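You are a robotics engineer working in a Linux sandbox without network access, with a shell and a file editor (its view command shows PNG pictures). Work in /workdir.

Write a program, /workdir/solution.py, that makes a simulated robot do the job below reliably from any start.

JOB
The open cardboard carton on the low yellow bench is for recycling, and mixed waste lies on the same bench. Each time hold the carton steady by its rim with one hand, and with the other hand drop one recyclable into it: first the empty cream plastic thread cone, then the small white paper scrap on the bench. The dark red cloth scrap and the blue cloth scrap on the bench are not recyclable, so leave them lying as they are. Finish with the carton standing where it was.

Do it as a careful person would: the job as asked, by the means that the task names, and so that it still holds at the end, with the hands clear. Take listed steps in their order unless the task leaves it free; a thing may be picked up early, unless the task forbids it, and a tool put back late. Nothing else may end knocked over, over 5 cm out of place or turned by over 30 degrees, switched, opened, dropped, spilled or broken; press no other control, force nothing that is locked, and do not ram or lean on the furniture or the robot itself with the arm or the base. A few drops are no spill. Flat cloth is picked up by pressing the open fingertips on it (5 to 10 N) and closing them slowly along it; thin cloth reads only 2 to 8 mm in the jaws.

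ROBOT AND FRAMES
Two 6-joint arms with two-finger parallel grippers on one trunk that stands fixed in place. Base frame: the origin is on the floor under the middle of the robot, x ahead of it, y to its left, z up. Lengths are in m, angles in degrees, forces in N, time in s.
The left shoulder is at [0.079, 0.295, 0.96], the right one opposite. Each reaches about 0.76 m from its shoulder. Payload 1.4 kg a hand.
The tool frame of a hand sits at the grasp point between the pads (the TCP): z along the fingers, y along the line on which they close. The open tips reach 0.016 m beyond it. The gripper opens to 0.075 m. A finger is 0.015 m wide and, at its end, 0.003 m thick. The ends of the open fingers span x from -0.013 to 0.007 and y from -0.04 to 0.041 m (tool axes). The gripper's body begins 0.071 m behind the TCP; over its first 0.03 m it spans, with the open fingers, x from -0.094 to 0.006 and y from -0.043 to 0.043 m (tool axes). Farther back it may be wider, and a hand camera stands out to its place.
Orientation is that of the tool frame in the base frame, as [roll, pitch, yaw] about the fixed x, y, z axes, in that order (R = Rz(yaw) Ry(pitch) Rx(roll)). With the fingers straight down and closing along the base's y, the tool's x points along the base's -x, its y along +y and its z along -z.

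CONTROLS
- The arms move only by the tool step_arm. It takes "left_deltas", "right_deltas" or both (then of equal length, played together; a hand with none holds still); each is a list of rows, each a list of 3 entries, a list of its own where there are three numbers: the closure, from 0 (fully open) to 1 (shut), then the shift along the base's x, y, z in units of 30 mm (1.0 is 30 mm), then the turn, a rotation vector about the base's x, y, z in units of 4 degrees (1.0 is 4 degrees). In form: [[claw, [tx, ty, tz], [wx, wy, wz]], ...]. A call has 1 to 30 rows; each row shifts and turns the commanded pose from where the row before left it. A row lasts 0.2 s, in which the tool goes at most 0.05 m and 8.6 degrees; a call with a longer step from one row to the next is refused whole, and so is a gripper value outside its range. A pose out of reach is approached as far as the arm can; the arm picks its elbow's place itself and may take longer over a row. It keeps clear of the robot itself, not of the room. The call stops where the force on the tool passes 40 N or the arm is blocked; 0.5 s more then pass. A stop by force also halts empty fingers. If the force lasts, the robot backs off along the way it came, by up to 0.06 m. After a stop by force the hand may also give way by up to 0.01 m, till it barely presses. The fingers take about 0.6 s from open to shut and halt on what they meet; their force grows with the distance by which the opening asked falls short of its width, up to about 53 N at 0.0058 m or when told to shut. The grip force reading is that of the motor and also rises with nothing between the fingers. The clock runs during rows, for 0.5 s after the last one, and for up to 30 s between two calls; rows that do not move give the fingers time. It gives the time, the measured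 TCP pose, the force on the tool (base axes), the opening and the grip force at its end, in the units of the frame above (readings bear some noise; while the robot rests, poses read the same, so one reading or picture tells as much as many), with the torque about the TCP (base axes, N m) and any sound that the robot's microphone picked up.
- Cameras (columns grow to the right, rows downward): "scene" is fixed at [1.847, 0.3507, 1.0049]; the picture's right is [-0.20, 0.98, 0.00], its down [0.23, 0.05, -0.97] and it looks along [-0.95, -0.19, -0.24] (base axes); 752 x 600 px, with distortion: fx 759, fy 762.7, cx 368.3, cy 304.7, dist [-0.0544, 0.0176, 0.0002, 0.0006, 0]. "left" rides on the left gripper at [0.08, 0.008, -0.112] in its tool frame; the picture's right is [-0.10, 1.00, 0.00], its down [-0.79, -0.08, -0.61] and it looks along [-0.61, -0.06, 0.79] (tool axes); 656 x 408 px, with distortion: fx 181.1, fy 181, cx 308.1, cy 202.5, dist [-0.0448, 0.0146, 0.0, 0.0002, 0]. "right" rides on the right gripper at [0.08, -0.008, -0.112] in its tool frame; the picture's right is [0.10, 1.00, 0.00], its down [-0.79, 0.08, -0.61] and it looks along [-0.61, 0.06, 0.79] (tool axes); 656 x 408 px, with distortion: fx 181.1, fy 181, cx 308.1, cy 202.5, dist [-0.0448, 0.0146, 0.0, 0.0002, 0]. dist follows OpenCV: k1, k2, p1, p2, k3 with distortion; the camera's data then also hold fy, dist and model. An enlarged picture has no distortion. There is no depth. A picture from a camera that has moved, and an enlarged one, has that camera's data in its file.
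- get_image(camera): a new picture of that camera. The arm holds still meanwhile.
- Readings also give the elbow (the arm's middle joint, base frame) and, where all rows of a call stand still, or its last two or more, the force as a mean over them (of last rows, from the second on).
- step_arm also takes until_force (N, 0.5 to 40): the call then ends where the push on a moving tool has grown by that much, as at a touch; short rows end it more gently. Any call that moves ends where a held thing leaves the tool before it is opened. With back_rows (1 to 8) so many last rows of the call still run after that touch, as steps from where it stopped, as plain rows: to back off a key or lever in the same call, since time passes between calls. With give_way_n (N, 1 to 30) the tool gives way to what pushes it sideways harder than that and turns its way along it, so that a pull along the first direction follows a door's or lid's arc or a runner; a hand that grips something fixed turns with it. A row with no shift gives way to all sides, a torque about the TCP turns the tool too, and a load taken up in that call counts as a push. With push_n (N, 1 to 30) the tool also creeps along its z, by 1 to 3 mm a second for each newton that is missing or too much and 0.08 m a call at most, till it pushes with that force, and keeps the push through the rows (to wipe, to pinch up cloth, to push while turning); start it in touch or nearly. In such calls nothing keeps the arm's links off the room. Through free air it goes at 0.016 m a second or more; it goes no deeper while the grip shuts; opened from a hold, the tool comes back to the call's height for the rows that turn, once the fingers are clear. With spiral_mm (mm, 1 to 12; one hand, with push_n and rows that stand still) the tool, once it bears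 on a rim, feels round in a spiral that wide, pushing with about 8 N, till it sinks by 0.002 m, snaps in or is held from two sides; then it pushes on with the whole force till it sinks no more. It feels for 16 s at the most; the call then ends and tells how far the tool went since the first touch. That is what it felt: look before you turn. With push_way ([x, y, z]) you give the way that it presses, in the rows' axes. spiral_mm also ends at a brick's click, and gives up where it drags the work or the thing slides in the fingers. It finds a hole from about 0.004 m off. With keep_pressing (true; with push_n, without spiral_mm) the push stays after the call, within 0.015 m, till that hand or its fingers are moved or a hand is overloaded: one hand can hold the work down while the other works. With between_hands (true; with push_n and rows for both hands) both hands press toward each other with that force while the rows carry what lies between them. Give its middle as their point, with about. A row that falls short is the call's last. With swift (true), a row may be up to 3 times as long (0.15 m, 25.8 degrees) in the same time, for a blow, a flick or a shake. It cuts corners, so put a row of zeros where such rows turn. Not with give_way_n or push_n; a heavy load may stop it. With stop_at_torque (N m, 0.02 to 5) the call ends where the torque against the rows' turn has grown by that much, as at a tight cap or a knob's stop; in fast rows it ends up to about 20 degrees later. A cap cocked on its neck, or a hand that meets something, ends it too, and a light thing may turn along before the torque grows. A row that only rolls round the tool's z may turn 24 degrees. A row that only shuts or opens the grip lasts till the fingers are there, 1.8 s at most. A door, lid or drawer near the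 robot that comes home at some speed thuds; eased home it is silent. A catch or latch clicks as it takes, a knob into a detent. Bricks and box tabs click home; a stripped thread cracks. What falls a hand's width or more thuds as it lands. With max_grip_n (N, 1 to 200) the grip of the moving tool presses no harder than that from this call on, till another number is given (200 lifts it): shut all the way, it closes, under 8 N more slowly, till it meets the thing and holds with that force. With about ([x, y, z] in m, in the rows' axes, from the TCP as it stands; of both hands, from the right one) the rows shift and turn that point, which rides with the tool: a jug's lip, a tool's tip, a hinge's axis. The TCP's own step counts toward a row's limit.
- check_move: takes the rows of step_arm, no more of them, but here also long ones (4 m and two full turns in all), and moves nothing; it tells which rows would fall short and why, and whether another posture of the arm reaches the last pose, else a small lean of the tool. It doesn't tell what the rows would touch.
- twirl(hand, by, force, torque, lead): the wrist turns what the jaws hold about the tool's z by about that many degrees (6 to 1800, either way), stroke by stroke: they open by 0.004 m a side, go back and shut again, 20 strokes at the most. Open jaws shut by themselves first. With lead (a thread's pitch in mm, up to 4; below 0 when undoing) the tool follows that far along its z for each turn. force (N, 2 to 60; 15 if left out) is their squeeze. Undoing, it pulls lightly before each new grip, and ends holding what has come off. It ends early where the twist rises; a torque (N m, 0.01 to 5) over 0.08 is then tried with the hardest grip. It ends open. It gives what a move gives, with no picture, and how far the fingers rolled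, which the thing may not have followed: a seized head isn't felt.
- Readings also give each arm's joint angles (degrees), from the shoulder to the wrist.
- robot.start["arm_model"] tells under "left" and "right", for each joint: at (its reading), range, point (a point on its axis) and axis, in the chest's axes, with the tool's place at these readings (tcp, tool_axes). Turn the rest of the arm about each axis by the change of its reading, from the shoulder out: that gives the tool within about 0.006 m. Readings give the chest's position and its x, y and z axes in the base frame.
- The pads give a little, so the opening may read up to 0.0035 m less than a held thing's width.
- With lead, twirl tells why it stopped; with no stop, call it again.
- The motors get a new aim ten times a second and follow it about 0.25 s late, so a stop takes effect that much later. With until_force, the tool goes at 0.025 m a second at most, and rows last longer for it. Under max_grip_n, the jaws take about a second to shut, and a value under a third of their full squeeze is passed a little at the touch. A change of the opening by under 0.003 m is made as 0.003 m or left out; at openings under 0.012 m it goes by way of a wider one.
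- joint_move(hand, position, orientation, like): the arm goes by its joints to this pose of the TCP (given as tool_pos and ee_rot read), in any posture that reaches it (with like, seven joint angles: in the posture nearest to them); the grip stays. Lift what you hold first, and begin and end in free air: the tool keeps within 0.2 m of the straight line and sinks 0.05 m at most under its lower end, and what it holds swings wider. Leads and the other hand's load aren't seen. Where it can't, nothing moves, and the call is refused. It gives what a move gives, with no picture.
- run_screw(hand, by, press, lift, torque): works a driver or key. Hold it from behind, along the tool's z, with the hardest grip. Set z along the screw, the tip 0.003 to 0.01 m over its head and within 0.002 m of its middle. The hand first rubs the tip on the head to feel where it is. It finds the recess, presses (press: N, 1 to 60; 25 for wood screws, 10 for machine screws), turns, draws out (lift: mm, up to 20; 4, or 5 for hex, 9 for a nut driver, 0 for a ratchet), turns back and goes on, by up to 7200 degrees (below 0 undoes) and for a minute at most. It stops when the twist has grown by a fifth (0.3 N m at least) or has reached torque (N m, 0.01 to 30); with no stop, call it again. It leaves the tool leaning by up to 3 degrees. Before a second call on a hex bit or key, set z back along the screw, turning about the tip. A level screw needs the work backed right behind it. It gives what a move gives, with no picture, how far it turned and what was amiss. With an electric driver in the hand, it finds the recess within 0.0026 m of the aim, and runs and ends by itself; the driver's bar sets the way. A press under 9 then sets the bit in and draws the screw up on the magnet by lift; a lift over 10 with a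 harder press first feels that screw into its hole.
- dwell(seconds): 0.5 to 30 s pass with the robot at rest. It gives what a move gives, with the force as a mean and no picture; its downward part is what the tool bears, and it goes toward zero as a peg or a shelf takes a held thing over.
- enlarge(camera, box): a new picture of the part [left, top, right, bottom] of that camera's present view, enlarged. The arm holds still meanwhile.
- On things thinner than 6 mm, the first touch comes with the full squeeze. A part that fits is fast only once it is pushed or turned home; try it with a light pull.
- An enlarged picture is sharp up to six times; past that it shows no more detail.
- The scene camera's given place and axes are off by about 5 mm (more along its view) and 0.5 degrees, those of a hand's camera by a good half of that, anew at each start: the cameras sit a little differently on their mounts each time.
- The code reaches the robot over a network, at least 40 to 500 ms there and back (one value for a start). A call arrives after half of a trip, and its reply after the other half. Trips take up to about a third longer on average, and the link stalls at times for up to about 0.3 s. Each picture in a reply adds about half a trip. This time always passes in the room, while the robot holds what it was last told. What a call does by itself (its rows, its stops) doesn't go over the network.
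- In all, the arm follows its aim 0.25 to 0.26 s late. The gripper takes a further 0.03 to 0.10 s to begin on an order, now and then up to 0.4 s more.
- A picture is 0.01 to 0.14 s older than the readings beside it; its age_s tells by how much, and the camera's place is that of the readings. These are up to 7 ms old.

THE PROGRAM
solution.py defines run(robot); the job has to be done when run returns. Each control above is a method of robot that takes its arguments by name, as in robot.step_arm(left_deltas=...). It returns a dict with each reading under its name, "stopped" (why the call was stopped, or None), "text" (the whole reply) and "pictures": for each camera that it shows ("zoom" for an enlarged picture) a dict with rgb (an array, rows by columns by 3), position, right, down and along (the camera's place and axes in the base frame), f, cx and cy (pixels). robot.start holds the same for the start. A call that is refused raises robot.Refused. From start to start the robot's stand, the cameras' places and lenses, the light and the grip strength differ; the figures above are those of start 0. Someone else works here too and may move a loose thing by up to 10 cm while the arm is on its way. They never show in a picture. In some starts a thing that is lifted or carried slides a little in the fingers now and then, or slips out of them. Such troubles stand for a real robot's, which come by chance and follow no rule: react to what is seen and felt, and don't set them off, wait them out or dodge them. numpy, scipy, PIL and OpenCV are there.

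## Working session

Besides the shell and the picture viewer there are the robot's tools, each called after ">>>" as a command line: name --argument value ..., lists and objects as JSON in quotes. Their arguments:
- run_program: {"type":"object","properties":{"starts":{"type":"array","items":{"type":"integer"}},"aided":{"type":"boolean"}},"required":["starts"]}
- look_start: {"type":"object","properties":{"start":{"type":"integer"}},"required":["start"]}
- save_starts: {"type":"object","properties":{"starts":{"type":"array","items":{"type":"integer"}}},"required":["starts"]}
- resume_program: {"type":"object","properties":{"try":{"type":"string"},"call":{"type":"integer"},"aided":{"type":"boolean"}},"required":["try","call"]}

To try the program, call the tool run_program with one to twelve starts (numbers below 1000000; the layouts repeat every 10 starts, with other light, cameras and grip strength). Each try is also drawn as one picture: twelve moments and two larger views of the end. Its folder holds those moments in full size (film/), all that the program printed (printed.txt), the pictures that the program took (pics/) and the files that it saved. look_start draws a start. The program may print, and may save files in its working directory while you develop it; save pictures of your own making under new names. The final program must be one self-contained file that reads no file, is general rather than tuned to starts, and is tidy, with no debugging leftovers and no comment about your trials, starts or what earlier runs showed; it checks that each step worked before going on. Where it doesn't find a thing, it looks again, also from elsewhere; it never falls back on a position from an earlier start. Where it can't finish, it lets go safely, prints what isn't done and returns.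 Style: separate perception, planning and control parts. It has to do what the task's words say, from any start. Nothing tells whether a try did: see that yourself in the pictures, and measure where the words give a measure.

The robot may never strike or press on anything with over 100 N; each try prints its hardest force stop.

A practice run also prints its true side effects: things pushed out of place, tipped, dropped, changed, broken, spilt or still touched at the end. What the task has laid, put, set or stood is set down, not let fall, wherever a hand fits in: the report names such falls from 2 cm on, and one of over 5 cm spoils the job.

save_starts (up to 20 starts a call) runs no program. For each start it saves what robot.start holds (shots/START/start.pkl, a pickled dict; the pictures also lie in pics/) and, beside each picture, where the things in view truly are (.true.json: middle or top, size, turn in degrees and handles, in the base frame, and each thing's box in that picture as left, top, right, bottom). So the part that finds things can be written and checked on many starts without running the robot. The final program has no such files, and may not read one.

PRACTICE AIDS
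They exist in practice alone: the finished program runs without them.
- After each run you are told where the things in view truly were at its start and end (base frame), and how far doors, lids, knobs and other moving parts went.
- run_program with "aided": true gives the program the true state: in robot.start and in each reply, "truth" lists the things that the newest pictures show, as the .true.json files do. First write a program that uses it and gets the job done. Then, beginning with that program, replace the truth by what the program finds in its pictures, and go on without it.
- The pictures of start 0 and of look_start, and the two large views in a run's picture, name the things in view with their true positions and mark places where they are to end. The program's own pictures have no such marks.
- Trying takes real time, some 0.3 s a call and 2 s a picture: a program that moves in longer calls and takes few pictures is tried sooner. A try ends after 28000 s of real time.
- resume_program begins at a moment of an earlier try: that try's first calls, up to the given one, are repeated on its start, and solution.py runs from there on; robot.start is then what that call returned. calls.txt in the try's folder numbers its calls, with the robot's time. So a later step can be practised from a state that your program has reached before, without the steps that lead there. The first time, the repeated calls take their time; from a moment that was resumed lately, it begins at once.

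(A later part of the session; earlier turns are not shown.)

```bash
cd /workdir; cat dev/p5_ctrl.py dev/p6_job.py
```

```text
# ------------------------------------------------------------------------------ control

class Hand:
    """One arm with its gripper and camera. Poses given to it are true ones, in the carton's frame."""

    FIRST_SPREAD = np.array([0.05, 0.05, 0.015, 10.0, 4.0, 4.0, 4.0])
    MOVED_SPREAD = np.array([0.05, 0.05, 0.008, 10.0, 2.0, 2.0, 1.0])
    TRACK_SPREAD = np.array([0.008, 0.008, 0.006, 0.2, 1.5, 1.5, 1.5])

    def __init__(self, robot, side, readings):
        """`readings` is shared by both hands, and brought up to date by every call."""
        self.robot, self.side, self.readings = robot, side, readings
        self.arm = Arm(robot.start, side)
        self.home = self.aim = self.read_pose
        self.closure = 0.0
        self.fit = None
        picture = robot.start["pictures"][side]
        self.gains = white_balance(picture)
        self.finger_views = []
        self.mount = np.zeros(3)

    def reading(self, name):
        return np.array(self.readings[f"{self.side}_{name}"])

    @property
    def read_pose(self):
        axes = Rotation.from_euler("xyz", self.reading("ee_rot"), degrees=True).as_matrix()
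        return Pose(self.reading("tool_pos"), axes)

    @property
    def pose(self):
        return self.fit.truly(self.read_pose)

    @property
    def opening(self):
        return float(self.reading("grip_width"))

    @property
    def joints(self):
        return np.radians(self.reading("joint angles"))[self.arm.real]

    @property
    def balls(self):
        """Hand and forearm as balls in the base frame."""
        pose = self.fit.carton @ self.pose if self.fit else self.read_pose
        return np.concatenate([place_balls(pose, hand_balls(self.opening)), self.arm.balls(self.joints)])

    def photograph(self):
        """A new view, its camera in the base frame and the hand's own outline marked as hidden."""
        view = View(self.robot.get_image(camera=self.side)["pictures"][self.side], self.gains)
        tool = self.read_pose
        if self.opening > JAW_SPAN - 0.001 and len(self.finger_views) < 3:
            self.finger_views.append(view.seen_from(tool.inverse() @ view.camera))
            self.mount = mount_offset(self.finger_views)
        view.camera = view.camera.shifted(tool.axes @ self.mount)
        view.cover(place_balls(tool, np.concatenate([finger_balls(self.opening), PALM_BALLS])))
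        return view

    def look(self, search=False):
        """Take a picture and find the carton in it. Gives the view in the carton's frame, or None."""
        view, pivot = self.photograph(), self.read_pose.origin
        if self.fit is None:
            fit = search_carton(view, pivot, np.zeros(3), self.FIRST_SPREAD)
        else:
            fit = track_carton(view, pivot, self.fit.state, self.TRACK_SPREAD)
            if fit.quality < GOOD_FIT and search:
                fit = search_carton(view, pivot, self.fit.state[4:], self.MOVED_SPREAD)
        if fit is None or fit.quality < FAIR_FIT:
            return None
        self.fit = fit
        return view.seen_from(fit.truly(view.camera, pivot))

    def play(self, rows, **options):
        """Run rows of step_arm; gives why they were stopped, or None."""
        for first in range(0, len(rows), 30):
            reply = self.robot.step_arm(**{f"{self.side}_deltas": rows[first:first + 30]}, **options)
            self.readings.update(reply)
            if reply["stopped"]:
                self.aim = self.read_pose
                return reply["stopped"]
        return None

    def still_rows(self, count):
        return [[self.closure, [0, 0, 0], [0, 0, 0]]] * count

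    def steer(self, aims, speed):
        """Lead the commanded pose through these base-frame poses."""
        rows = []
        for pose in between([self.aim] + aims, 0.2 * speed, 6.0):
            shift, spin = self.aim.way_to(pose)
            rows.append([self.closure, (shift / 0.03).tolist(), (spin / 4).tolist()])
            self.aim = pose
        stopped = self.play(rows)
        if stopped:
            raise Setback(f"the {self.side} arm was stopped: {stopped}")

    def move(self, stops, speed=0.12):
        self.steer([self.fit.as_read(stop) for stop in stops], speed)

    def settle(self, pose, tolerance=0.0025):
        """Go to a pose, then take up what the soft joints leave over."""
        self.move([pose], speed=0.06)
        for _ in range(4):
            error = self.fit.as_read(pose).origin - self.read_pose.origin
            if np.linalg.norm(error) < tolerance:
                return
            if np.linalg.norm(error) > 0.025:
                raise Setback(f"the {self.side} hand does not get to where it is sent")
            self.steer([self.aim.shifted(0.8 * error)], 0.03)

    def set_jaws(self, opening, **options):
        closure = float(np.clip(1 - opening / JAW_SPAN, 0, 1))
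        if closure != self.closure:
            self.closure = closure
            self.play(self.still_rows(2), **options)

    def grip(self, name):
        self.set_jaws(0.0, max_grip_n=GRIP_FORCE[name])
        self.wait(0.5)

    def pinch_wall(self):
        """On thin card a force limit only acts after a full squeeze, so first close by width alone."""
        self.set_jaws(0.6 * CARTON_WALL, max_grip_n=200)
        self.wait(0.5)
        if not 0.5 < self.reading("grip_force") / GRIP_FORCE[RIM] < 2:
            self.grip(RIM)

    def grips(self, name):
        thinnest, thickest = GRIP_WIDTHS[name]
        return thinnest < self.opening < thickest and self.reading("grip_force") > 1.2

    def check_grip(self, name):
        if not self.grips(name):
            raise Setback(f"the {name} is not in the {self.side} hand")

    def touch_down(self, force):
        self.play(self.still_rows(6), push_n=force, push_way=[0, 0, -1])
        self.aim = self.read_pose

    def wait(self, seconds):
        self.readings.update(self.robot.dwell(seconds=seconds))


class Overview:
    """The fixed camera, which tells whether the carton has moved."""

    FIRST_SPREAD = np.array([0.05, 0.05, 0.015, 10.0, 0.5, 0.5, 0.5])
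    TRACK_SPREAD = np.array([0.02, 0.02, 0.0002, 5.0, 0.01, 0.01, 0.01])

    def __init__(self, robot):
        self.robot = robot
        picture = robot.start["pictures"]["scene"]
        self.gains = white_balance(picture)
        view = View(picture, self.gains)
        self.first = self.fit = search_carton(view, view.camera.origin, np.zeros(3), self.FIRST_SPREAD)

    def carton_change(self):
        """The change of the carton's x, y, z and heading since the last look; zero if it can't be seen."""
        if self.fit is None:
            return np.zeros(4)
        view = View(self.robot.get_image(camera="scene")["pictures"]["scene"], self.gains)
        last = self.fit.state
        fit = track_carton(view, view.camera.origin, last, self.TRACK_SPREAD)
        if fit.quality < GOOD_FIT:
            fit = search_carton(view, view.camera.origin, last[4:], self.FIRST_SPREAD)
        self.fit = fit or self.fit
        return (self.fit.state - last)[:4]

    def carton_in_place(self):
        self.carton_change()
        return self.fit is None or not exceeds(self.fit.state - self.first.state, 0.025, 10)


def exceeds(change, distance, degrees):
    return np.linalg.norm(change[:2]) > distance or abs(change[3]) > degrees


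class Job:
    """The sequence of steps, each checked before the next."""

    ATTEMPTS = 7
    NO_LOAD = np.zeros((0, 4))

    # Places to look from, for a hand on the carton's +y side; the other hand mirrors them.
    PARKED = (-0.07, 0.17, 0.34)
    OVER_BENCH = (PARKED, (-0.1, 0.2, 0.25), (0.06, 0.19, 0.30))
    OVER_CARTON = ((-0.01, 0.02, 0.28), (0.08, 0.0, 0.3), (-0.05, -0.02, 0.34))

    def __init__(self, robot):
        readings = dict(robot.start)
        self.hands = [Hand(robot, side, readings) for side in ("left", "right")]
        self.overview = Overview(robot)
        self.troubles = (Setback, robot.Refused)
        self.bench = None
        self.holder = None
        self.grasp, self.load = None, self.NO_LOAD
        self.contents = []
        self.to_do = [CONE, PAPER]

    def other(self, hand):
        return self.hands[1 - self.hands.index(hand)]

    def side_of(self, hand):
        """1 for the hand on the carton's +y side, -1 for the other."""
        offset = hand.arm.points[0] - self.other(hand).arm.points[0]
        return np.sign(offset @ hand.fit.carton.axes[:, 1])

    def bench_top(self, hand):
        return Area(hand.fit.carton.inverse() @ self.bench, (BENCH_DEPTH, BENCH_LENGTH))

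    def planner(self, hand, things=()):
        other_arm = place_balls(hand.fit.carton.inverse(), self.other(hand).balls) + [0, 0, 0, 0.005]
        obstacles = np.concatenate([other_arm] + [thing.balls for thing in things])
        return Planner(hand.arm, hand.joints, hand.fit, self.bench_top(hand).pose, obstacles)

    def travel(self, hand, goal, things=(), load=NO_LOAD):
        balls = np.concatenate([hand_balls(hand.opening), load])
        hand.move(self.planner(hand, things).route(hand.pose, goal, balls))

    def go_to_lookout(self, hand, place):
        if hand is self.holder:
            self.let_go_of_rim()
        goal = self.planner(hand).viewpoint(np.array(place) * [1, self.side_of(hand), 1])
        if hand.pose.distance(goal) > 0.025:
            self.travel(hand, goal)
        hand.set_jaws(JAW_SPAN)

    def park(self, hand):
        self.go_to_lookout(hand, self.PARKED)

    def look(self, hand, search=False):
        view = hand.look(search)
        if view is None and self.carton_moved():
            view = hand.look(search)
        return view

    def carton_moved(self):
        """Check with the fixed camera; if the carton has moved, both hands take that over."""
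        change = self.overview.carton_change()
        moved = exceeds(change, 0.012, 3)
        if moved:
            for hand in self.hands:
                hand.fit.state[:4] += change
        return moved

    def survey(self):
        """Find the carton with each hand, and the bench round it."""
        views = []
        for hand in self.hands:
            inward = -np.sign(hand.arm.points[0][1])
            view = hand.look()
            for offset in ((0.06, 0, 0), (0.06, -0.05 * inward, 0.03), (-0.04, 0, 0.03)):
                if view is None:
                    hand.steer([hand.home.shifted(offset)], 0.1)
                    view = hand.look()
            if view is None:
                raise Setback(f"the {hand.side} camera does not find the carton")
            if self.overview.fit is not None:
                excess = hand.fit.state[3] - self.overview.fit.state[3]
                hand.fit.state[[3, 6]] -= excess if abs(excess) < 10 else 0
            views.append(view)
        bench = find_bench(views) or find_bench([view for view in map(self.look, self.hands) if view] + views)
        if bench is None:
            raise Setback("the bench is not found")
        self.bench = self.hands[0].fit.carton @ bench

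    def look_for(self, name, hand, place):
        """The thing as seen from one lookout, or None."""
        inside = place in self.OVER_CARTON
        if inside:
            self.park(self.other(hand))
        self.go_to_lookout(hand, place)
        view = self.look(hand, search=True)
        thing = view and find_thing(name, view, CARTON_FLOOR if inside else self.bench_top(hand))
        if inside:
            self.park(hand)
        return thing

    def search(self, name, first_hand, lookouts):
        """Look for a thing with each hand, taking turns between the given series of lookouts."""
        hands = (first_hand, self.other(first_hand))
        for place in itertools.chain(*zip(*lookouts)):
            for hand in hands[::-1] if place in self.OVER_CARTON else hands:
                with contextlib.suppress(*self.troubles):
                    thing = self.look_for(name, hand, place)
                    if thing:
                        return thing
        return None

    def sight_rim(self, hand, expected):
        seen = self.look(hand, search=True) and hand.fit.quality >= GOOD_FIT
        if not seen or hand.pose.distance(expected) > 0.03:
            raise Setback("the carton's rim is not seen where it should be")

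    def hold_rim(self, hand):
        if hand is self.holder and hand.grips(RIM):
            return
        self.park(self.holder or self.other(hand))
        for _ in range(3):
            hold = self.planner(hand).rim_hold()
            hand.set_jaws(hold.opening)
            self.travel(hand, hold.entry)
            if not self.carton_moved():
                break
        self.sight_rim(hand, hold.entry)
        self.holder = hand
        hand.move([hold.entry])
        hand.settle(hold.pose, 0.004)
        self.sight_rim(hand, hold.pose)
        hand.settle(hold.pose, 0.002)
        if self.side_of(hand) > 0:
            hand.pinch_wall()
        else:
            hand.grip(RIM)
        hand.check_grip(RIM)
        self.undo_push(hand)

    def undo_push(self, hand):
        """If the closing fingers have pushed the carton aside, take it back."""
        change = self.overview.carton_change()
        if 0.008 < np.linalg.norm(change[:2]) < RIM_OPENING / 2:
            hand.settle(hand.pose.shifted(-change[:3] @ hand.fit.carton.axes))
            self.overview.carton_change()

    def let_go_of_rim(self):
        hand, self.holder = self.holder, None
        hand.set_jaws(RIM_OPENING)
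        hand.move([hand.pose.shifted(0.06 * UP)], 0.06)

    def sight(self, hand, name):
        """The thing as the hand now sees it on the bench, and the cloths near it."""
        view = self.look(hand)
        thing = view and find_thing(name, view, self.bench_top(hand))
        if not thing:
            raise Setback(f"the {name} is no longer seen where it was")
        return thing, find_cloths(view, self.bench_top(hand))

    def reach_for(self, hand, thing):
        """Bring the open hand before the thing, following it if it is moved meanwhile."""
        cloths = []
        if not thing.upright:
            self.go_to_lookout(hand, (thing.middle[0], abs(thing.middle[1]), CARTON_HEIGHT))
            thing, cloths = self.sight(hand, thing.name)
        for _ in range(4):
            grasp = self.planner(hand, cloths).grasp(thing)
            hand.set_jaws(grasp.opening)
            self.travel(hand, grasp.entry, [thing])
            self.grasp = grasp
            seen, cloths = self.sight(hand, thing.name)
            shift = seen.middle - thing.middle
            grasp = grasp.shifted(shift)
            same_way = seen.pose.axes[:, 2] @ thing.pose.axes[:, 2] > 0.96
            clear = self.planner(hand, cloths).hand_gaps([grasp.pose], hand_balls(grasp.opening))[0] > 0
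            thing = seen
            if np.linalg.norm(shift) < 0.012 and same_way and clear:
                self.grasp = grasp
                hand.move([grasp.entry])
                return thing
        raise Setback(f"the {thing.name} does not stay in one place")

    def straddle_paper(self, hand, paper):
        """Set the open fingertips on the bench, one at each side of the paper."""
        hand.settle(self.grasp.pose.shifted(0.015 * UP), 0.005)
        seen, _ = self.sight(hand, PAPER)
        if np.linalg.norm(seen.middle - paper.middle) > 0.015:
            raise Setback("the paper scrap is not under the fingers")
        self.grasp = self.grasp.shifted(seen.middle - paper.middle)
        hand.settle(self.grasp.pose.shifted(0.007 * UP))
        hand.touch_down(3.0)
        return seen

    def pick_up(self, hand, thing):
        thing = self.reach_for(hand, thing)
        if thing.name == PAPER:
            thing = self.straddle_paper(hand, thing)
        else:
            hand.settle(self.grasp.pose)
        hand.grip(thing.name)
        hand.check_grip(thing.name)
        self.load = place_balls(hand.pose.inverse(), thing.balls)
        hand.move([self.grasp.halfway], 0.05)
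        hand.check_grip(thing.name)

    def drop_in(self, hand, name):
        release = self.planner(hand).release(hand.opening, self.load, self.contents)
        self.travel(hand, release.entry, load=self.load)
        hand.settle(release.pose, 0.006)
        hand.check_grip(name)
        self.holder.check_grip(RIM)
        hand.set_jaws(hand.opening + RELEASE_SLACK)
        hand.wait(1.5)
        hand.move([release.entry])

    def free_hand(self, hand, name):
        """After a setback: set down what the hand still holds, open it and draw it back."""
        hand.wait(1.5)
        if self.grasp is None:
            return
        if hand.grips(name):
            self.travel(hand, self.grasp.halfway, load=self.load)
            hand.settle(self.grasp.pose, 0.006)
        if self.grasp.pose.distance(hand.pose) < self.grasp.pose.distance(self.grasp.entry):
            hand.set_jaws(self.grasp.opening)
            hand.move([self.grasp.entry], 0.06)

    def recycle(self, name):
        """Bring one thing into the carton, starting over until it is seen there."""
        picker = self.hands[name == CONE]
        lookouts, fell_in = [self.OVER_BENCH], False
        for attempt in itertools.count():
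            thing = self.search(name, picker, lookouts)
            if thing is None and fell_in:
                print(f"The {name} fell into the carton's mouth, but is not seen on its floor.")
                return
            if thing is None:
                raise Setback(f"the {name} is not found")
            if CARTON_FLOOR.holds(thing.middle):
                self.contents.append(thing)
                return
            if attempt == self.ATTEMPTS:
                raise Setback(f"the {name} could not be brought into the carton")
            picker = max(self.hands, key=lambda hand: self.side_of(hand) * thing.middle[1])
            self.grasp = None
            try:
                self.hold_rim(self.other(picker))
                self.pick_up(picker, thing)
                self.drop_in(picker, name)
            except self.troubles as trouble:
                print(f"Starting over with the {name}: {trouble}.")
                self.free_hand(picker, name)
            fell_in = CARTON_FLOOR.holds(picker.pose.origin, -0.015)
            lookouts = [self.OVER_CARTON, self.OVER_BENCH] if fell_in else [self.OVER_BENCH, self.OVER_CARTON]

    def withdraw(self):
        """Take both hands clear of the carton, letting go of its rim."""
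        for hand in sorted(self.hands, key=lambda hand: hand is self.holder):
            loaded = hand is not self.holder and any(map(hand.grips, self.to_do))
            try:
                if loaded:
                    raise Setback("it has found no place to set down what it holds")
                if self.bench is not None:
                    self.park(hand)
            except self.troubles as trouble:
                print(f"The {hand.side} hand is not drawn back: {trouble}.")

    def run(self):
        try:
            self.survey()
            while self.to_do:
                self.recycle(self.to_do[0])
                self.to_do.pop(0)
        except self.troubles as trouble:
            print(f"Stopped, because {trouble}. Not in the carton: the {' and the '.join(self.to_do)}.")
        self.withdraw()
        if not self.overview.carton_in_place():
            print("The carton does not stand where it was at the start.")


def run(robot):
    Job(robot).run()
```

```bash
cd /workdir; cat dev/tail.py dev/fault.py dev/replay.py dev/edit.py dev/ev.py dev/tr.sh; cat dev/t3.py; ls runs
```

```text
# ---- development logging
import pickle as _pk, time as _tm, traceback as _tb
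np.set_printoptions(precision=3, suppress=True, linewidth=200)
_plain_run = run
_LOG = []; _TXT = []; _VIEWS = []
def _say(*a): _TXT.append(' '.join(str(x) for x in a))
def _pz(p):
    e = Rotation.from_matrix(p.axes @ np.diag([-1., 1, -1])).as_euler('ZXY', degrees=True)
    return f'{(p.origin*1000).round().astype(int)} h{e[0]:.0f} t{-e[2]:.0f} l{e[1]:.1f}'
class _Proxy:
    def __init__(s, r): s.r = r; s.start = r.start; s.Refused = r.Refused; s.n = 0
    def __getattr__(s, name):
        def f(**k):
            r = getattr(s.r, name)(**k); s.n += 1; _LOG.append((name, k, r))
            if name == 'step_arm':
                h = 'left' if 'left_deltas' in k else 'right'; rows = k[h + '_deltas']
                extra = {a: b for a, b in r.items() if a not in s.start and 'allow' not in a and a != 'truth' and 'mean' not in a}
                _say(f'  #{s.n} t{r["t"]} {h[0]} n{len(rows)} c{rows[-1][0]:.2f} d{(np.sum([x[1] for x in rows],0)*30).round().astype(int)} {({a:b for a,b in k.items() if "deltas" not in a}) or ""} p{r[h+"_tool_pos"]} F{r[h+"_contact_force"]} w{r[h+"_grip_width"]} g{r[h+"_grip_force"]}', r['stopped'] or '', extra or '')
            elif name == 'dwell':
                _say(f'  #{s.n} t{r["t"]} dwell', [(r[h+"_grip_width"], r[h+"_grip_force"]) for h in ('left', 'right')], {a: b for a, b in r.items() if a not in s.start and 'allow' not in a and a != 'truth' and 'mean' not in a} or '')
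            elif name in ('get_image', 'enlarge') and 'truth' in r:
                _say(f'  #{s.n} truth', [(o['name'].split()[-1][:4] if 'scrap' not in o['name'] else 'pap', o['centre'], o.get('yaw'), o.get('tilt')) for o in r['truth'] if 'thread' in o['name'] or 'paper' in o['name']])
            return r
        return f
def _wrap(owner, name, show):
    g = globals(); f = getattr(owner, name) if owner else g[name]
    def w(*a, **k):
        t = _tm.process_time()
        try: r = f(*a, **k)
        except Setback as e: _say(name, 'SETBACK', e); raise
        _say(name, show(a, r), f'({_tm.process_time()-t:.1f}s)'); return r
    setattr(owner, name, w) if owner else g.__setitem__(name, w)
def _ft(a, r):
    return f'#{len(_LOG)} {a[0]} {"inside" if a[2] is CARTON_FLOOR else "bench"} ' + (f'{(r.pose.origin*1000).round(1)} z{r.pose.axes[:,2].round(2)}' if r else 'None')
_wrap(Hand, 'look', lambda a, r: f'#{len(_LOG)} {a[0].side} ' + (f'{a[0].fit.state[:3].round(4).tolist()} {a[0].fit.state[3:].round(1)} q{a[0].fit.quality:.2f} at {_pz(a[0].pose)}' if r else 'LOST'))
_wrap(None, 'find_thing', _ft)
_wrap(Overview, 'carton_change', lambda a, r: f'{(r*[1000,1000,1000,1]).round(1)} q{a[0].fit and a[0].fit.quality:.2f}')
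_wrap(None, 'search_carton', lambda a, r: r and f'{r.state} q{r.quality:.2f}')
_wrap(None, 'find_bench', lambda a, r: r and f'{r.origin} {r.axes[:2,0]}')
_wrap(None, 'find_cloths', lambda a, r: [c.pose.origin[:2] for c in r])
_wrap(Planner, 'choose', lambda a, r: f'{a[3]}: {_pz(r.pose)} open {r.opening} gap {a[0].hand_gaps([r.pose], a[2](r.opening))}')
_wrap(Planner, 'route', lambda a, r: f'{[(p.origin*1000).round().astype(int).tolist() for p in r]} gap {a[0].hand_gaps(between([a[1]]+r,.015,6), a[3]).min():.3f}')
def run(robot):
    try: _plain_run(_Proxy(robot))
    except Exception: print(_tb.format_exc()[-700:])
    open('trace.txt', 'w').write('\n'.join(_TXT) + '\n')
    _pk.dump([('start', {}, robot.start)] + _LOG, open('log.pkl', 'wb'))

# ---- development: let go of the load on the way
_rng = None; _count = {}
_steer = Hand.steer; _travel = Job.travel; _recycle = Job.recycle
def _travel2(self, hand, goal, things=(), load=Job.NO_LOAD):
    global _rng
    if _rng is None: _rng = np.random.default_rng(int(hand.robot.start['left_tool_pos'][0] * 1e4))
    name = self.to_do[0]
    if not len(load) or _count.get(name, 0) >= 2 or goal.origin[2] < .2: return _travel(self, hand, goal, things, load)
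    _count[name] = _count.get(name, 0) + 1
    poses = between([hand.pose] + self.planner(hand).route(hand.pose, goal, np.concatenate([hand_balls(hand.opening), load])), .024, 6)
    k = int(_rng.uniform(0, .3 if _count[name] == 1 else .75) * len(poses))
    if k: hand.move(poses[:k])
    _say('FAULT', name, k, 'of', len(poses), _pz(hand.pose))
    hand.closure = 1 - min(hand.opening + .012, .075) / .075
    hand.move(poses[k:k + 2]); hand.set_jaws(0)
    raise Setback('let go for a test')
def _recycle2(self, name):
    try: _recycle(self, name)
    except Setback as e: print('FAILED', e); self.withdraw()
Job.travel = _travel2; Job.recycle = _recycle2
"""replay(run) yields (call number, hand, view or None, reply, job) for each hand picture of a logged run."""
import sys; sys.path.insert(0,'/workdir/dev')
import core as C, numpy as np, pickle, cv2, glob
from montage import montage
np.set_printoptions(precision=3,suppress=True,linewidth=190)
class Fake:
    def __init__(s,d): s.start=d; s.now=d
    def get_image(s,camera): return s.now
def replay(run):
    log=pickle.load(open((lambda r,s='*': glob.glob(f'/workdir/runs/{int(r):03d}_start{s}')[0])(*str(run).split('.'))+'/log.pkl','rb'))
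    r=Fake(log[0][2]);j=C.Job(r);j.survey()
    for n,(name,k,rep) in enumerate(log):
        if 'left_tool_pos' in rep: j.hands[0].readings.update(rep)
        if name=='get_image' and k['camera']!='scene' and n>2:
            h=j.hands[k['camera']=='right'];r.now=rep
            yield n,h,(j.look(h) if hasattr(j,'look') else h.look()),rep,j
def overlay(h,v,rep):
    im=np.ascontiguousarray(rep['pictures'][h.side]['rgb'][...,::-1])
    if v is None:
        v=h.photograph();v=v.seen_from(h.fit.truly(v.camera,h.read_pose.origin))
    P=C.carton_edges(.007)[0];P=P[~C.behind_carton(v.camera.origin,P)];q=v.project(P)
    for x in q[v.shows(q)]: im[int(round(x[1]))%408,int(round(x[0]))%656]=(255,0,255)
    return im
if __name__=='__main__':
    ims=[]
    for a in sys.argv[1:]:
        run,ns=a.split(':');ns=list(map(int,ns.split(',')))
        for n,h,v,rep,j in replay(run):
            if n in ns:
                im=overlay(h,v,rep)[:300,60:560].copy();cv2.putText(im,f'{run}#{n} {"LOST" if v is None else round(h.fit.quality,2)}',(5,292),0,.5,(0,255,255));ims.append(im)
            if n>=max(ns): break
    cv2.imwrite('/workdir/view/a.png',montage(ims,min(3,len(ims))))
def sub(path,pairs):
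    path='/workdir/dev/'+path
    s=open(path).read()
    for a,b in pairs:
        if isinstance(a,tuple):
            i=s.index(a[0]);j=s.index(a[1],i) if a[1] else len(s);s=s[:i]+b+s[j:]
        else:
            assert a in s,(path,a)
            s=s.replace(a,b)
    open(path,'w').write(s)
"""Short event list of a run, with the truth in the carton's frame."""
import sys,re,numpy as np
c,s=np.cos(np.radians(6)),np.sin(np.radians(6));R=np.array([[c,-s,0],[s,c,0],[0,0,1]])
key=sys.argv[1]
for d in sys.argv[2:]:
    print(d);T={};last=None;on=key=='cone'
    for l in open(d+'/trace.txt'):
        if ' truth ' in l:
            t={o[0]:o for o in eval(l.split('truth',1)[1])}
            if 'cart' in t: O=np.r_[t['cart'][1][:2],.4]+[.0233,.0366,0]
            T={k:(((np.array(o[1])-O)@R*1000).round().astype(int).tolist(),o[2],o[3]) for k,o in t.items()};continue
        if 'find_thing' in l: on=key in l
        if not on: continue
        if 'find_thing' in l:
            l=l.replace('find_thing','').replace('thread cone','').replace('paper scrap','').replace('z[0. 0. 1.]','')
            if T.get(key[:3] if key=='paper' else key)!=last: last=T.get(key[:3] if key=='paper' else key);l=l.strip()+f' TRUE {last}'
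            elif 'None' in l: continue
        elif not re.search('FAULT|choose take|left the tool|SETBACK',l): continue
        print(' ',re.sub(' +',' ',re.sub(r'\([0-9.]+s\)','',l)).replace('choose take the ','').replace(', ',',').strip()[:125])
#!/bin/bash
# tr.sh run_start from to
awk -v a="$2" -v b="$3" '{ if (match($0,/#[0-9]+ /)) n=substr($0,RSTART+1,RLENGTH-2)+0; if (n>=a && n<=b) print }' /workdir/runs/$1/trace.txt | sed "s/, /,/g; s/  */ /g; s/ ([0-9.]*s)//; s/\[ /[/g; s/'//g; s/d\[0 0 0\] //" | cut -c1-210
import sys; sys.path.insert(0,'/workdir/dev')
import core as C, numpy as np, time, cv2
cv2.setNumThreads(1)
from lib import load
np.set_printoptions(precision=3,suppress=True,linewidth=190)
class Fake:
    def __init__(s,d): s.start=d
    def get_image(s,camera): return s.start
def one(s):
    dx={0:0,3:0,6:0,2:.05,5:.05,8:.05}.get(s%10,.1)
    j=C.Job(Fake(load(s)))
    try: j.survey()
    except Exception as e: return f'{s} FAIL {e!r}'
    L,R=j.hands
    vl,vr=L.look(),R.look()
    f=lambda n,v,h:(lambda t:t and ((t.pose.origin[:2]*1000).round().astype(int).tolist()+([] if t.upright else ['LY'])))(C.find_thing(n,v,j.bench_top(h)))
    e=lambda fit: fit and f'{((fit.state[:3]-[.4453+dx,.0646,.4])*1000).round().astype(int)}{fit.state[3]:.0f} q{fit.quality*100:.0f}'
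    return f'{s} {e(j.overview.fit)} {e(L.fit)} {e(R.fit)} B{((j.bench.origin[:2]-[.445+dx,.035])*1000).round().astype(int)}{np.degrees(j.bench.axes[1,0]):.0f} c{f(C.CONE,vr,R)}{f(C.CONE,vl,L) or ""} p{f(C.PAPER,vl,L)}{f(C.PAPER,vr,R) or ""} {len(C.find_cloths(vl,j.bench_top(L)))}'
if __name__=='__main__':
    import multiprocessing as mp, re
    for r in mp.Pool(2).map(one,range(int(sys.argv[1]),int(sys.argv[2]))): print(re.sub(' +',' ',r).replace(', ',',').replace('[ ','['))
002_start4
003_start19
004_start4
005_start4
007_start0
007_start2
007_start3
007_start7
008_start1
008_start10
008_start11
008_start12
008_start13
008_start14
008_start5
008_start6
008_start8
008_start9
009_start10
009_start101
009_start102
009_start103
009_start104
009_start12
010_start6
011_start20
011_start21
011_start22
011_start23
011_start24
```

View /workdir/start0/pics/000_scene.png

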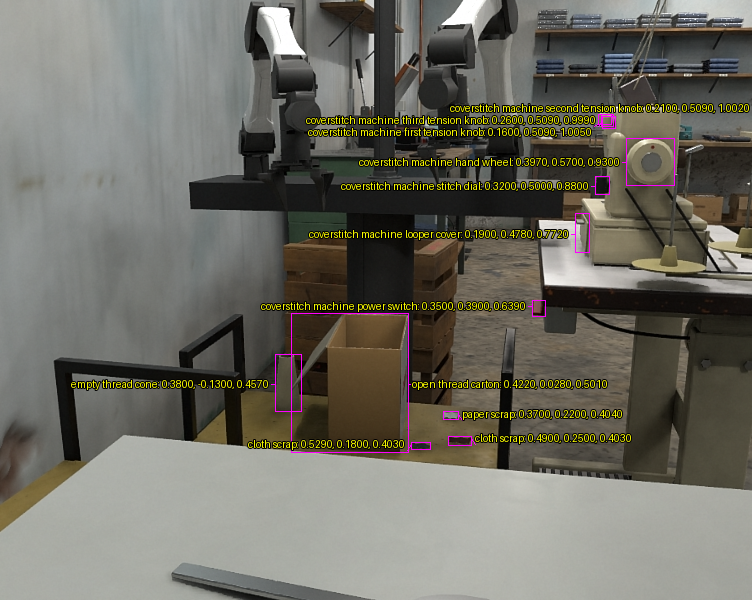

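```bash
cd /workdir; cat dev/summ.py; for d in runs/007_start0 runs/008_start1 runs/009_start101 runs/009_start102 runs/009_start103 runs/011_start20 runs/011_start21; do echo $d; grep -n -E " l n[0-9]+ c(0\.9|1\.00)" $d/trace.txt | head -3 | cut -c1-200; grep -E "dwell" $d/trace.txt | head -3 | cut -c1-120; done
```

```text
import sys,pickle,re,numpy as np
for d in sys.argv[1:]:
    log=pickle.load(open(d+'/log.pkl','rb'));out=[]
    for h in ('right','left'):
        seq=None
        for name,k,r in log[1:]:
            rows=k.get(h+'_deltas')
            if rows and 'max_grip_n' in k: seq=[];out.append((r['t'],h,k['max_grip_n'],seq))
            elif rows and rows[-1][0]<.9: seq=None
            if seq is not None and h+'_grip_width' in r: seq.append((r[h+'_grip_width']*1000,r[h+'_grip_force']))
    out.sort(key=lambda o:o[0])
    print(d[5:],' '.join(f'{h[0]}{f:.0f}:{s[0][0]:.1f}>{s[-1][0]:.1f}({min(x[1] for x in s):.0f}-{max(x[1] for x in s):.0f})' for t,h,f,s in out))
runs/007_start0
30:  #15 t26.5 l n2 c0.97 d[0 0 0] {'max_grip_n': 6.0} p[0.3425, 0.1019, 0.603] F[0.7, 0.8, 1.9] w0.0029 g7.0  
106:  #61 t104.5 l n2 c0.97 d[0 0 0] {'max_grip_n': 5.0} p[0.3759, 0.2127, 0.4235] F[-0.1, 0.8, 4.7] w0.0308 g3.5  
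108:  #63 t107.2 l n4 c0.97 d[ 6  0 30]  p[0.3688, 0.2154, 0.444] F[1.8, -0.3, -3.3] w0.0308 g3.2  
  #16 t27.7 dwell [(0.0029, 6.6), (0.075, 0.0)] 
  #24 t41.1 dwell [(0.0029, 6.8), (0.0368, 8.3)] 
  #29 t54.5 dwell [(0.0029, 6.8), (0.0579, 0.0)] 
runs/008_start1
32:  #17 t25.2 l n2 c0.97 d[0 0 0] {'max_grip_n': 6.0} p[0.4427, 0.1138, 0.5989] F[-0.4, 0.4, 0.5] w0.0029 g7.2  
109:  #64 t100.6 l n2 c0.97 d[0 0 0] {'max_grip_n': 5.0} p[0.4742, 0.219, 0.4172] F[-2.3, 1.1, 6.3] w0.0307 g5.9  
111:  #66 t103.2 l n4 c0.97 d[ 7  0 30]  p[0.4646, 0.221, 0.4338] F[3.0, -0.9, -5.2] w0.0307 g6.6  
  #18 t26.4 dwell [(0.0029, 7.5), (0.075, 0.0)] 
  #26 t38.5 dwell [(0.0029, 7.5), (0.04, 5.7)] 
  #31 t51.2 dwell [(0.0029, 7.6), (0.0588, 0.1)] 
runs/009_start101
25:  #15 t28.6 l n2 c0.97 d[0 0 0] {'max_grip_n': 6.0} p[0.4462, 0.1151, 0.5969] F[-2.1, 1.5, 2.1] w0.0027 g7.3  
99:  #65 t116.6 l n2 c0.97 d[0 0 0] {'max_grip_n': 5.0} p[0.4736, 0.2174, 0.4172] F[-1.3, -0.3, 4.5] w0.0308 g6.6  
101:  #67 t119.0 l n3 c0.97 d[-8  0 28]  p[0.447, 0.2208, 0.4315] F[2.7, -0.6, -6.4] w0.0308 g6.7  
  #16 t29.8 dwell [(0.0027, 7.5), (0.0749, 0.0)] 
  #25 t44.5 dwell [(0.0027, 7.6), (0.0359, 10.3)] 
  #30 t59.4 dwell [(0.0027, 7.2), (0.0573, 0.1)] 
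runs/009_start102
24:  #14 t25.7 l n2 c0.97 d[0 0 0] {'max_grip_n': 6.0} p[0.3968, 0.1168, 0.5944] F[-1.6, -0.2, 2.2] w0.0029 g7.7  
98:  #64 t115.0 l n2 c0.97 d[0 0 0] {'max_grip_n': 5.0} p[0.4221, 0.2152, 0.4164] F[-1.8, 0.1, 6.8] w0.0308 g3.8  
100:  #66 t117.6 l n4 c0.97 d[-10   0  29]  p[0.3968, 0.2214, 0.4346] F[2.9, -0.3, -4.9] w0.0309 g4.3  
  #15 t26.9 dwell [(0.0029, 7.4), (0.075, 0.0)] 
  #24 t42.7 dwell [(0.0029, 7.1), (0.0395, 9.0)] 
  #29 t57.4 dwell [(0.0029, 7.1), (0.0615, 0.1)] 
runs/009_start103
24:  #14 t27.1 l n2 c0.97 d[0 0 0] {'max_grip_n': 6.0} p[0.3498, 0.1045, 0.595] F[0.1, 1.5, 2.5] w0.0029 g7.0  
96:  #62 t113.5 l n2 c0.97 d[0 0 0] {'max_grip_n': 5.0} p[0.3741, 0.2104, 0.4205] F[1.3, -0.6, 2.2] w0.0313 g4.6  
98:  #64 t115.8 l n3 c0.97 d[-7 -2 26]  p[0.3531, 0.2136, 0.4368] F[0.5, 0.2, -4.5] w0.031 g4.7  
  #15 t28.2 dwell [(0.0029, 6.4), (0.0751, 0.1)] 
  #24 t43.6 dwell [(0.0029, 6.7), (0.0362, 9.8)] 
  #29 t58.9 dwell [(0.0029, 7.2), (0.0583, 0.1)] 
runs/011_start20
30:  #14 t23.6 l n2 c0.97 d[0 0 0] {'max_grip_n': 200} p[0.3389, 0.1023, 0.6075] F[-1.0, 0.6, 1.8] w0.0027 g6.2  
208:  #106 t201.9 l n2 c1.00 d[0 0 0] {'max_grip_n': 5.0} p[0.3715, 0.2126, 0.4232] F[-0.2, -0.6, 4.5] w0.0312 g3.9  
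210:  #108 t204.7 l n4 c1.00 d[-7 -1 31]  p[0.35, 0.2146, 0.4437] F[0.0, 1.7, -4.8] w0.0312 g4.2  
  #15 t24.8 dwell [(0.0027, 6.5), (0.0749, 0.0)] 
  #24 t41.0 dwell [(0.0027, 6.0), (0.0367, 11.3)] 
  #29 t53.0 dwell [(0.0027, 5.4), (0.0, 40.7)] 
runs/011_start21
30:  #14 t21.2 l n2 c0.97 d[0 0 0] {'max_grip_n': 200} p[0.4428, 0.1152, 0.5986] F[-1.9, 2.0, 3.0] w0.003 g3.7  
32:  #16 t23.5 l n2 c1.00 d[0 0 0] {'max_grip_n': 7.5} p[0.4428, 0.1152, 0.5986] F[-0.6, 1.4, 1.6] w0.0028 g6.7  
222:  #116 t207.3 l n2 c1.00 d[0 0 0] {'max_grip_n': 5.0} p[0.4763, 0.219, 0.4172] F[-3.3, 0.6, 7.0] w0.031 g3.9  
  #15 t22.3 dwell [(0.003, 3.7), (0.075, 0.0)] 
  #17 t24.6 dwell [(0.0028, 6.3), (0.075, 0.1)] 
  #26 t39.4 dwell [(0.0028, 6.3), (0.0382, 7.8)] 
```

```bash
cd /workdir; dev/tr.sh 009_start101 0 200 | cut -c1-170
```

```text
search_carton [0.545 0.073 0.401 5.589 0.163 -0.468 0. ] q0.98
search_carton [0.546 0.067 0.399 7.48 1.621 0.034 -0.549] q0.93
look #1 left [0.5459,0.067,0.399] [7.5 1.6 0. -0.5] q0.93 at [-172 121 501] h-8 t0 l1.8
search_carton [0.546 0.056 0.394 4.372 -0.218 -1.086 -0.766] q0.96
look #2 right [0.5463,0.0558,0.3943] [4.4 -0.2 -1.1 -0.8] q0.96 at [-187 -169 514] h-5 t1 l0.1
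find_bench [-0.01 -0.033 0. ] [0.995 -0.105]
choose look at the bench: [-70 -170 340] h-6 t-0 l0.0 open 0.075 gap [0.115]
route [[-70,-170,340]] gap 0.115
 #3 t7.7 r n9 c0.00 d[121 7 -174] p[0.4935,-0.119,0.7391] F[-13.2,-4.1,2.0] w0.0749 g0.0 
look #4 right [0.5438,0.0627,0.3978] [5.6 -0.1 -1.2 0.5] q0.94 at [-68 -176 341] h-6 t0 l0.2
find_thing #4 thread cone bench [-84.2 -187.5 0. ] z[0. 0. 1.]
choose look at the bench: [-70 -170 340] h-6 t-0 l0.0 open 0.075 gap [0.122]
choose hold the rim: [-90 66 198] h-0 t25 l0.0 open 0.055 gap [0.021]
 #5 t11.0 l n2 c0.27 p[0.3597,0.165,0.9002] F[-0.4,0.4,-0.2] w0.055 g0.0 
route [[-90,66,248]] gap 0.044
 #6 t14.0 l n12 c0.27 d[90 -41 -253] p[0.4488,0.1247,0.6505] F[-3.8,1.8,3.8] w0.055 g0.1 
carton_change [-0.1 -0.1 -0. 0.1] q0.98
look #8 left [0.5403,0.0594,0.4] [5.6 2.5 0.8 -2. ] q0.95 at [-85 74 251] h0 t24 l0.7
 #9 t18.2 l n1 c0.27 d[-6 -8 1] p[0.4442,0.1166,0.6492] F[2.5,-0.1,0.2] w0.055 g0.0 
 #10 t19.8 l n5 c0.27 d[0 0 -50] p[0.4436,0.117,0.6016] F[-4.1,1.9,5.9] w0.055 g0.1 
look #11 left [0.5404,0.0591,0.399] [5.6 2.6 1.1 -2.1] q0.93 at [-91 67 203] h-0 t24 l0.0
 #12 t22.1 l n1 c0.27 d[0 0 -1] p[0.4454,0.1152,0.6021] F[-1.1,0.6,3.2] w0.055 g0.0 
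 #13 t23.0 l n1 c0.27 d[-1 1 -4] p[0.4424,0.1167,0.596] F[-1.9,1.2,2.6] w0.055 g0.1 
 #14 t23.8 l n1 c0.27 d[2 -1 1] p[0.4436,0.1159,0.5964] F[-4.8,3.1,4.9] w0.055 g0.0 
 #15 t28.6 l n2 c0.97 {max_grip_n: 6.0} p[0.4462,0.1151,0.5969] F[-2.1,1.5,2.1] w0.0027 g7.3 
 #16 t29.8 dwell [(0.0027,7.5),(0.0749,0.0)] 
carton_change [0. 0. 0. -0.] q0.98
choose take the thread cone: [-86 -188 96] h31 t31 l0.0 open 0.052 gap [0.015]
 #18 t33.3 r n2 c0.31 p[0.4943,-0.1184,0.7398] F[-4.5,-1.3,0.5] w0.0519 g0.1 
route [[-97,-195,177]] gap 0.045
 #19 t35.6 r n8 c0.31 d[-27 -21 -159] p[0.4708,-0.1387,0.5806] F[0.2,-0.4,2.4] w0.0519 g0.1 
look #20 right [0.5453,0.0642,0.3958] [5.6 -0. -1.6 0.1] q0.97 at [-94 -195 185] h31 t32 l-0.4
find_thing #20 thread cone bench [-85.3 -187.3 0. ] z[0. 0. 1.]
find_cloths []
 #21 t37.9 r n1 c0.31 d[0 1 -2] p[0.4689,-0.1391,0.5775] F[-2.9,-0.7,3.2] w0.0519 g0.1 
 #22 t40.0 r n7 c0.31 d[10 8 -81] p[0.4825,-0.1322,0.497] F[-3.0,-1.0,5.1] w0.0519 g0.1 
 #23 t40.8 r n1 c0.31 d[-4 0 -4] p[0.4788,-0.1327,0.4924] F[0.2,-1.7,2.2] w0.0519 g0.0 
 #24 t43.4 r n2 c0.97 {max_grip_n: 10.0} p[0.4794,-0.131,0.4929] F[-0.4,-0.6,1.7] w0.0359 g10.3 
 #25 t44.5 dwell [(0.0027,7.6),(0.0359,10.3)] 
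 #26 t46.1 r n5 c0.97 d[-1 -4 45] p[0.4683,-0.1366,0.5261] F[2.1,1.0,-5.2] w0.0359 g10.4 
choose let go over the carton: [40 -30 225] h52 t55 l0.0 open 0.0359 gap [0.021]
route [[-96,-192,351],[15,-62,351],[40,-30,331]] gap 0.027
 #27 t53.1 r n19 c0.97 d[116 174 194] p[0.5902,0.0361,0.7331] F[-10.0,-4.6,3.9] w0.0355 g8.4 
 #28 t55.6 r n9 c0.97 d[0 0 -106] p[0.5884,0.0368,0.6234] F[-7.7,-4.9,4.6] w0.0355 g8.0 
 #29 t57.2 r n2 c0.23 p[0.5887,0.0361,0.6236] F[-0.3,0.3,-0.1] w0.0573 g0.1 {heard: thud}
 #30 t59.4 dwell [(0.0027,7.2),(0.0573,0.1)] 
 #31 t61.0 r n5 c0.23 d[0 0 106] p[0.5873,0.0362,0.7186] F[8.6,4.0,-4.7] w0.0573 g0.0 
choose look at the bench: [-70 -170 340] h-6 t-0 l0.0 open 0.075 gap [0.104]
route [[-70,-170,340]] gap 0.045
 #32 t64.5 r n14 c0.23 d[-96 -150 9] p[0.4944,-0.1096,0.7405] F[-4.1,-1.2,0.4] w0.0573 g0.0 
 #33 t66.6 r n2 c0.00 p[0.494,-0.1089,0.7409] F[-1.1,-0.7,-0.1] w0.0749 g0.1 
 #34 t67.8 l n2 c0.27 p[0.4469,0.1154,0.5974] F[0.3,-0.5,1.4] w0.055 g0.0 
 #35 t69.6 l n6 c0.27 d[2 -1 64] p[0.4457,0.1158,0.6541] F[3.9,-1.1,-4.4] w0.055 g0.1 
choose look at the bench: [-10 20 280] h-6 t5 l0.0 open 0.075 gap [0.051]
route [[-10,20,280]] gap 0.050
 #36 t71.3 l n4 c0.27 d[82 -37 22] p[0.5294,0.0767,0.6859] F[-3.4,0.5,1.6] w0.055 g0.1 
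 #37 t72.5 l n2 c0.00 p[0.5314,0.0756,0.6869] F[-7.1,3.5,2.3] w0.0749 g0.1 
look #38 left [0.5453,0.06,0.4015] [5.6 2.2 0.9 -2.4] q0.97 at [-12 17 285] h-6 t6 l-0.4
find_thing #38 thread cone inside [85.3 12.5 0. ] z[0. 0. 1.]
choose look at the bench: [-70 170 340] h-6 t-0 l0.0 open 0.075 gap [0.08]
route [[-70,170,340]] gap 0.052
 #39 t76.5 l n8 c0.00 d[-69 144 62] p[0.4578,0.2232,0.7368] F[9.2,-1.3,-3.1] w0.0749 g0.0 
choose look at the bench: [-70 170 340] h-6 t-0 l0.0 open 0.075 gap [0.08]
look #40 left [0.5409,0.0663,0.3989] [5.6 1.5 0.9 -2.5] q0.87 at [-67 164 338] h-6 t-1 l-0.2
find_thing #40 paper scrap bench [-57.8 160.6 0. ] z[0. 0. 1.]
choose look at the bench: [-70 170 340] h-6 t-0 l0.0 open 0.075 gap [0.075]
choose hold the rim: [-90 -74 198] h-0 t25 l0.0 open 0.055 gap [0.015]
 #41 t80.7 r n2 c0.27 p[0.4941,-0.1089,0.7409] F[-2.0,-1.3,0.0] w0.0538 g0.1 
route [[-90,-74,248]] gap 0.040
 #42 t82.5 r n6 c0.27 d[-29 93 -92] p[0.4698,-0.0143,0.6508] F[1.6,0.2,0.9] w0.0538 g0.0 
carton_change [-0. 0.4 0. -0. ] q0.99
look #44 right [0.5433,0.0656,0.3969] [5.6 -0.1 -1. 0.3] q0.96 at [-81 -72 254] h1 t25 l0.6
 #45 t86.5 r n1 c0.27 d[-2 1 1] p[0.4649,-0.0164,0.647] F[0.9,0.6,-0.1] w0.0538 g0.0 
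 #46 t88.2 r n5 c0.27 d[0 0 -50] p[0.4624,-0.0181,0.5995] F[-2.6,-3.2,2.7] w0.0538 g0.1 
 #47 t89.0 r n1 c0.27 d[-1 1 -4] p[0.462,-0.0174,0.5956] F[-5.2,-4.9,5.9] w0.0538 g0.1 
look #48 right [0.5427,0.0661,0.3963] [5.6 -0.1 -0.9 0.2] q0.97 at [-88 -75 199] h0 t25 l0.2
 #49 t91.3 r n1 c0.27 d[1 0 3] p[0.4621,-0.017,0.5959] F[-0.6,-0.5,0.6] w0.0538 g0.0 
 #50 t92.1 r n1 c0.27 d[-1 0 -1] p[0.4624,-0.0166,0.5959] F[5.2,2.9,-2.4] w0.0538 g0.0 
 #51 t93.0 r n1 c0.27 d[-2 0 -1] p[0.4603,-0.0161,0.5948] F[-0.6,-2.1,2.6] w0.0538 g0.0 
 #52 t96.6 r n2 c0.97 {max_grip_n: 6.0} p[0.4601,-0.0183,0.5939] F[0.7,1.0,1.2] w0.0234 g3.8 
 #53 t97.7 dwell [(0.0749,0.0),(0.0234,4.0)] 
carton_change [-0.7 0.5 -0. -0.3] q0.98
choose take the paper scrap: [-59 161 16] h4 t15 l0.0 open 0.06 gap [0.026]
 #55 t101.0 l n2 c0.20 p[0.456,0.2233,0.7363] F[-1.6,-0.7,-1.0] w0.0601 g0.1 
route [[-75,159,74]] gap 0.025
 #56 t104.0 l n12 c0.20 d[-8 -5 -268] p[0.4504,0.2169,0.4754] F[-3.6,1.4,5.7] w0.0601 g0.1 
look #57 left [0.5414,0.0641,0.3999] [5.6 1.4 0.7 -1.9] q1.00 at [-76 161 76] h4 t15 l-0.4
find_thing #57 paper scrap bench [-57.7 159.8 0. ] z[0. 0. 1.]
find_cloths [array([0.06 ,0.178])]
 #58 t106.0 l n1 c0.20 d[1 -3 1] p[0.4546,0.213,0.4771] F[-2.0,0.8,4.2] w0.0601 g0.0 
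 #59 t107.4 l n4 c0.20 d[15 3 -43] p[0.47,0.2137,0.4353] F[-5.4,0.8,5.9] w0.0601 g0.1 
 #60 t108.2 l n1 c0.20 d[-2 3 -3] p[0.4664,0.2156,0.4318] F[-3.3,-0.4,4.9] w0.0601 g0.1 
look #61 left [0.5418,0.0668,0.4001] [5.6 1.4 0.8 -2. ] q1.00 at [-61 155 32] h4 t15 l-0.3
find_thing #61 paper scrap bench [-58.2 158.7 0. ] z[0. 0. 1.]
find_cloths [array([0.059,0.178])]
 #62 t110.1 l n1 c0.20 d[2 -1 -4] p[0.4709,0.2149,0.4277] F[-1.3,-0.6,-0.2] w0.0601 g0.1 
 #63 t111.0 l n1 c0.20 d[-3 3 -4] p[0.4679,0.2172,0.4244] F[-2.6,-0.4,5.4] w0.0601 g0.1 
 #64 t112.8 l n6 c0.20 {push_n: 3.0,push_way: [0,0,-1]} p[0.4679,0.2179,0.4172] F[-5.1,1.2,7.9] w0.0601 g0.0 
 #65 t116.6 l n2 c0.97 {max_grip_n: 5.0} p[0.4736,0.2174,0.4172] F[-1.3,-0.3,4.5] w0.0308 g6.6 
 #66 t117.7 dwell [(0.0308,6.0),(0.0234,5.0)] 
 #67 t119.0 l n3 c0.97 d[-8 0 28] p[0.447,0.2208,0.4315] F[2.7,-0.6,-6.4] w0.0308 g6.7 
choose let go over the carton: [0 30 225] h-79 t63 l0.0 open 0.0308 gap [0.026]
route [[-92,161,262],[0,30,262],[0,30,262]] gap 0.033
 #68 t126.9 l n26 c0.97 d[79 -121 217] p[0.5351,0.0996,0.6597] F[-5.5,0.6,5.4] w0.0304 g4.6 
 #69 t128.4 l n4 c0.97 d[0 0 -37] p[0.5339,0.0986,0.6201] F[-3.1,0.6,5.0] w0.0304 g4.7 
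 #70 t129.2 l n1 c0.97 d[4 -2 4] p[0.5387,0.0976,0.623] F[-2.4,0.7,1.8] w0.0304 g4.5 
 #71 t130.5 l n2 c0.30 p[0.5383,0.0977,0.6229] F[-2.3,0.0,2.9] w0.0523 g0.1 {heard: thud}
 #72 t132.6 dwell [(0.0523,0.1),(0.0234,3.8)] 
 #73 t133.6 l n2 c0.30 d[-4 2 33] p[0.5321,0.0986,0.6478] F[2.1,0.1,-4.6] w0.0523 g0.0 
choose look at the bench: [-70 170 340] h-6 t-0 l0.0 open 0.075 gap [0.074]
route [[-70,170,340]] gap 0.035
 #74 t137.5 l n16 c0.30 d[-83 133 78] p[0.4509,0.2305,0.734] F[1.2,0.0,0.3] w0.0523 g0.0 
 #75 t138.7 l n2 c0.00 p[0.4514,0.2304,0.734] F[-0.9,-0.6,0.9] w0.0749 g0.0 
 #76 t140.0 r n2 c0.27 p[0.4599,-0.018,0.5939] F[0.4,-1.3,0.0] w0.0554 g0.0 
 #77 t141.8 r n6 c0.27 d[3 -2 63] p[0.4604,-0.0186,0.6491] F[3.7,2.9,-4.0] w0.0554 g0.1 
choose look at the bench: [-10 -20 280] h-6 t30 l0.0 open 0.075 gap [0.042]
route [[-10,-20,280]] gap 0.050
 #78 t143.5 r n5 c0.27 d[75 63 22] p[0.54,0.045,0.6834] F[-10.0,-8.4,4.1] w0.0554 g0.0 
 #79 t145.6 r n2 c0.00 p[0.5406,0.0443,0.6841] F[-3.4,-2.3,0.2] w0.0749 g0.0 
look #80 right [0.5408,0.067,0.4004] [5.6 -0.1 -0.6 0.6] q0.97 at [-2 -23 284] h-5 t30 l0.5
find_thing #80 paper scrap inside [9.5 8.8 0. ] z[0. 0. 1.]
choose look at the bench: [-70 -170 340] h-6 t-0 l0.0 open 0.075 gap [0.126]
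route [[-70,-170,340]] gap 0.051
 #81 t149.6 r n8 c0.00 d[-47 -154 64] p[0.4837,-0.1097,0.7324] F[-6.5,-1.8,-0.3] w0.0749 g0.2 
choose look at the bench: [-70 170 340] h-6 t-0 l0.0 open 0.075 gap [0.074]
choose look at the bench: [-70 -170 340] h-6 t-0 l0.0 open 0.075 gap [0.126]
carton_change [0. 0.2 -0. 0.2] q0.99
```

```bash
cd /workdir; sed -n 60,68p runs/009_start101/calls.txt; cat > solution.py <<'EOF'
def run(robot):
    def go(c, d, n=1, **k):
        r = robot.step_arm(left_deltas=[[c, [x/30/n for x in d], [0,0,0]]]*n, **k)
        print(c, d, k, r['left_tool_pos'], r['left_contact_force'], r['left_grip_width'], r['left_grip_force'], r['stopped'])
    print(robot.start['left_tool_pos'])
    for i in range(5): go(.2, [0,0,-3])
    go(1, [0,0,0], 2, max_grip_n=5)
    go(1, [0,0,30], 3)
    go(1, [0,0,0], 3)
    go(1, [0,0,-20], 3)
    go(.2, [0,0,0], 2)
    go(.2, [0,0,10], 2)
    go(.2, [0,0,0], 6, push_n=3, push_way=[0,0,-1])
    go(.2, [0,0,0], 3)
    go(1, [0,0,0], 2, max_grip_n=5)
    go(1, [0,0,30], 3)
    go(1, [0,0,0], 3)
    go(1, [0,0,0], 3)
    go(1, [0,0,10], 3)
    go(1, [0,0,-38], 5)
    go(.2, [0,0,0], 2)
EOF
```

```text
60 108.2 s step_arm
61 108.4 s get_image
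62 110.1 s step_arm
63 111.0 s step_arm
64 112.8 s step_arm
65 116.6 s step_arm
66 117.7 s dwell
67 119.0 s step_arm
68 126.9 s step_arm
```

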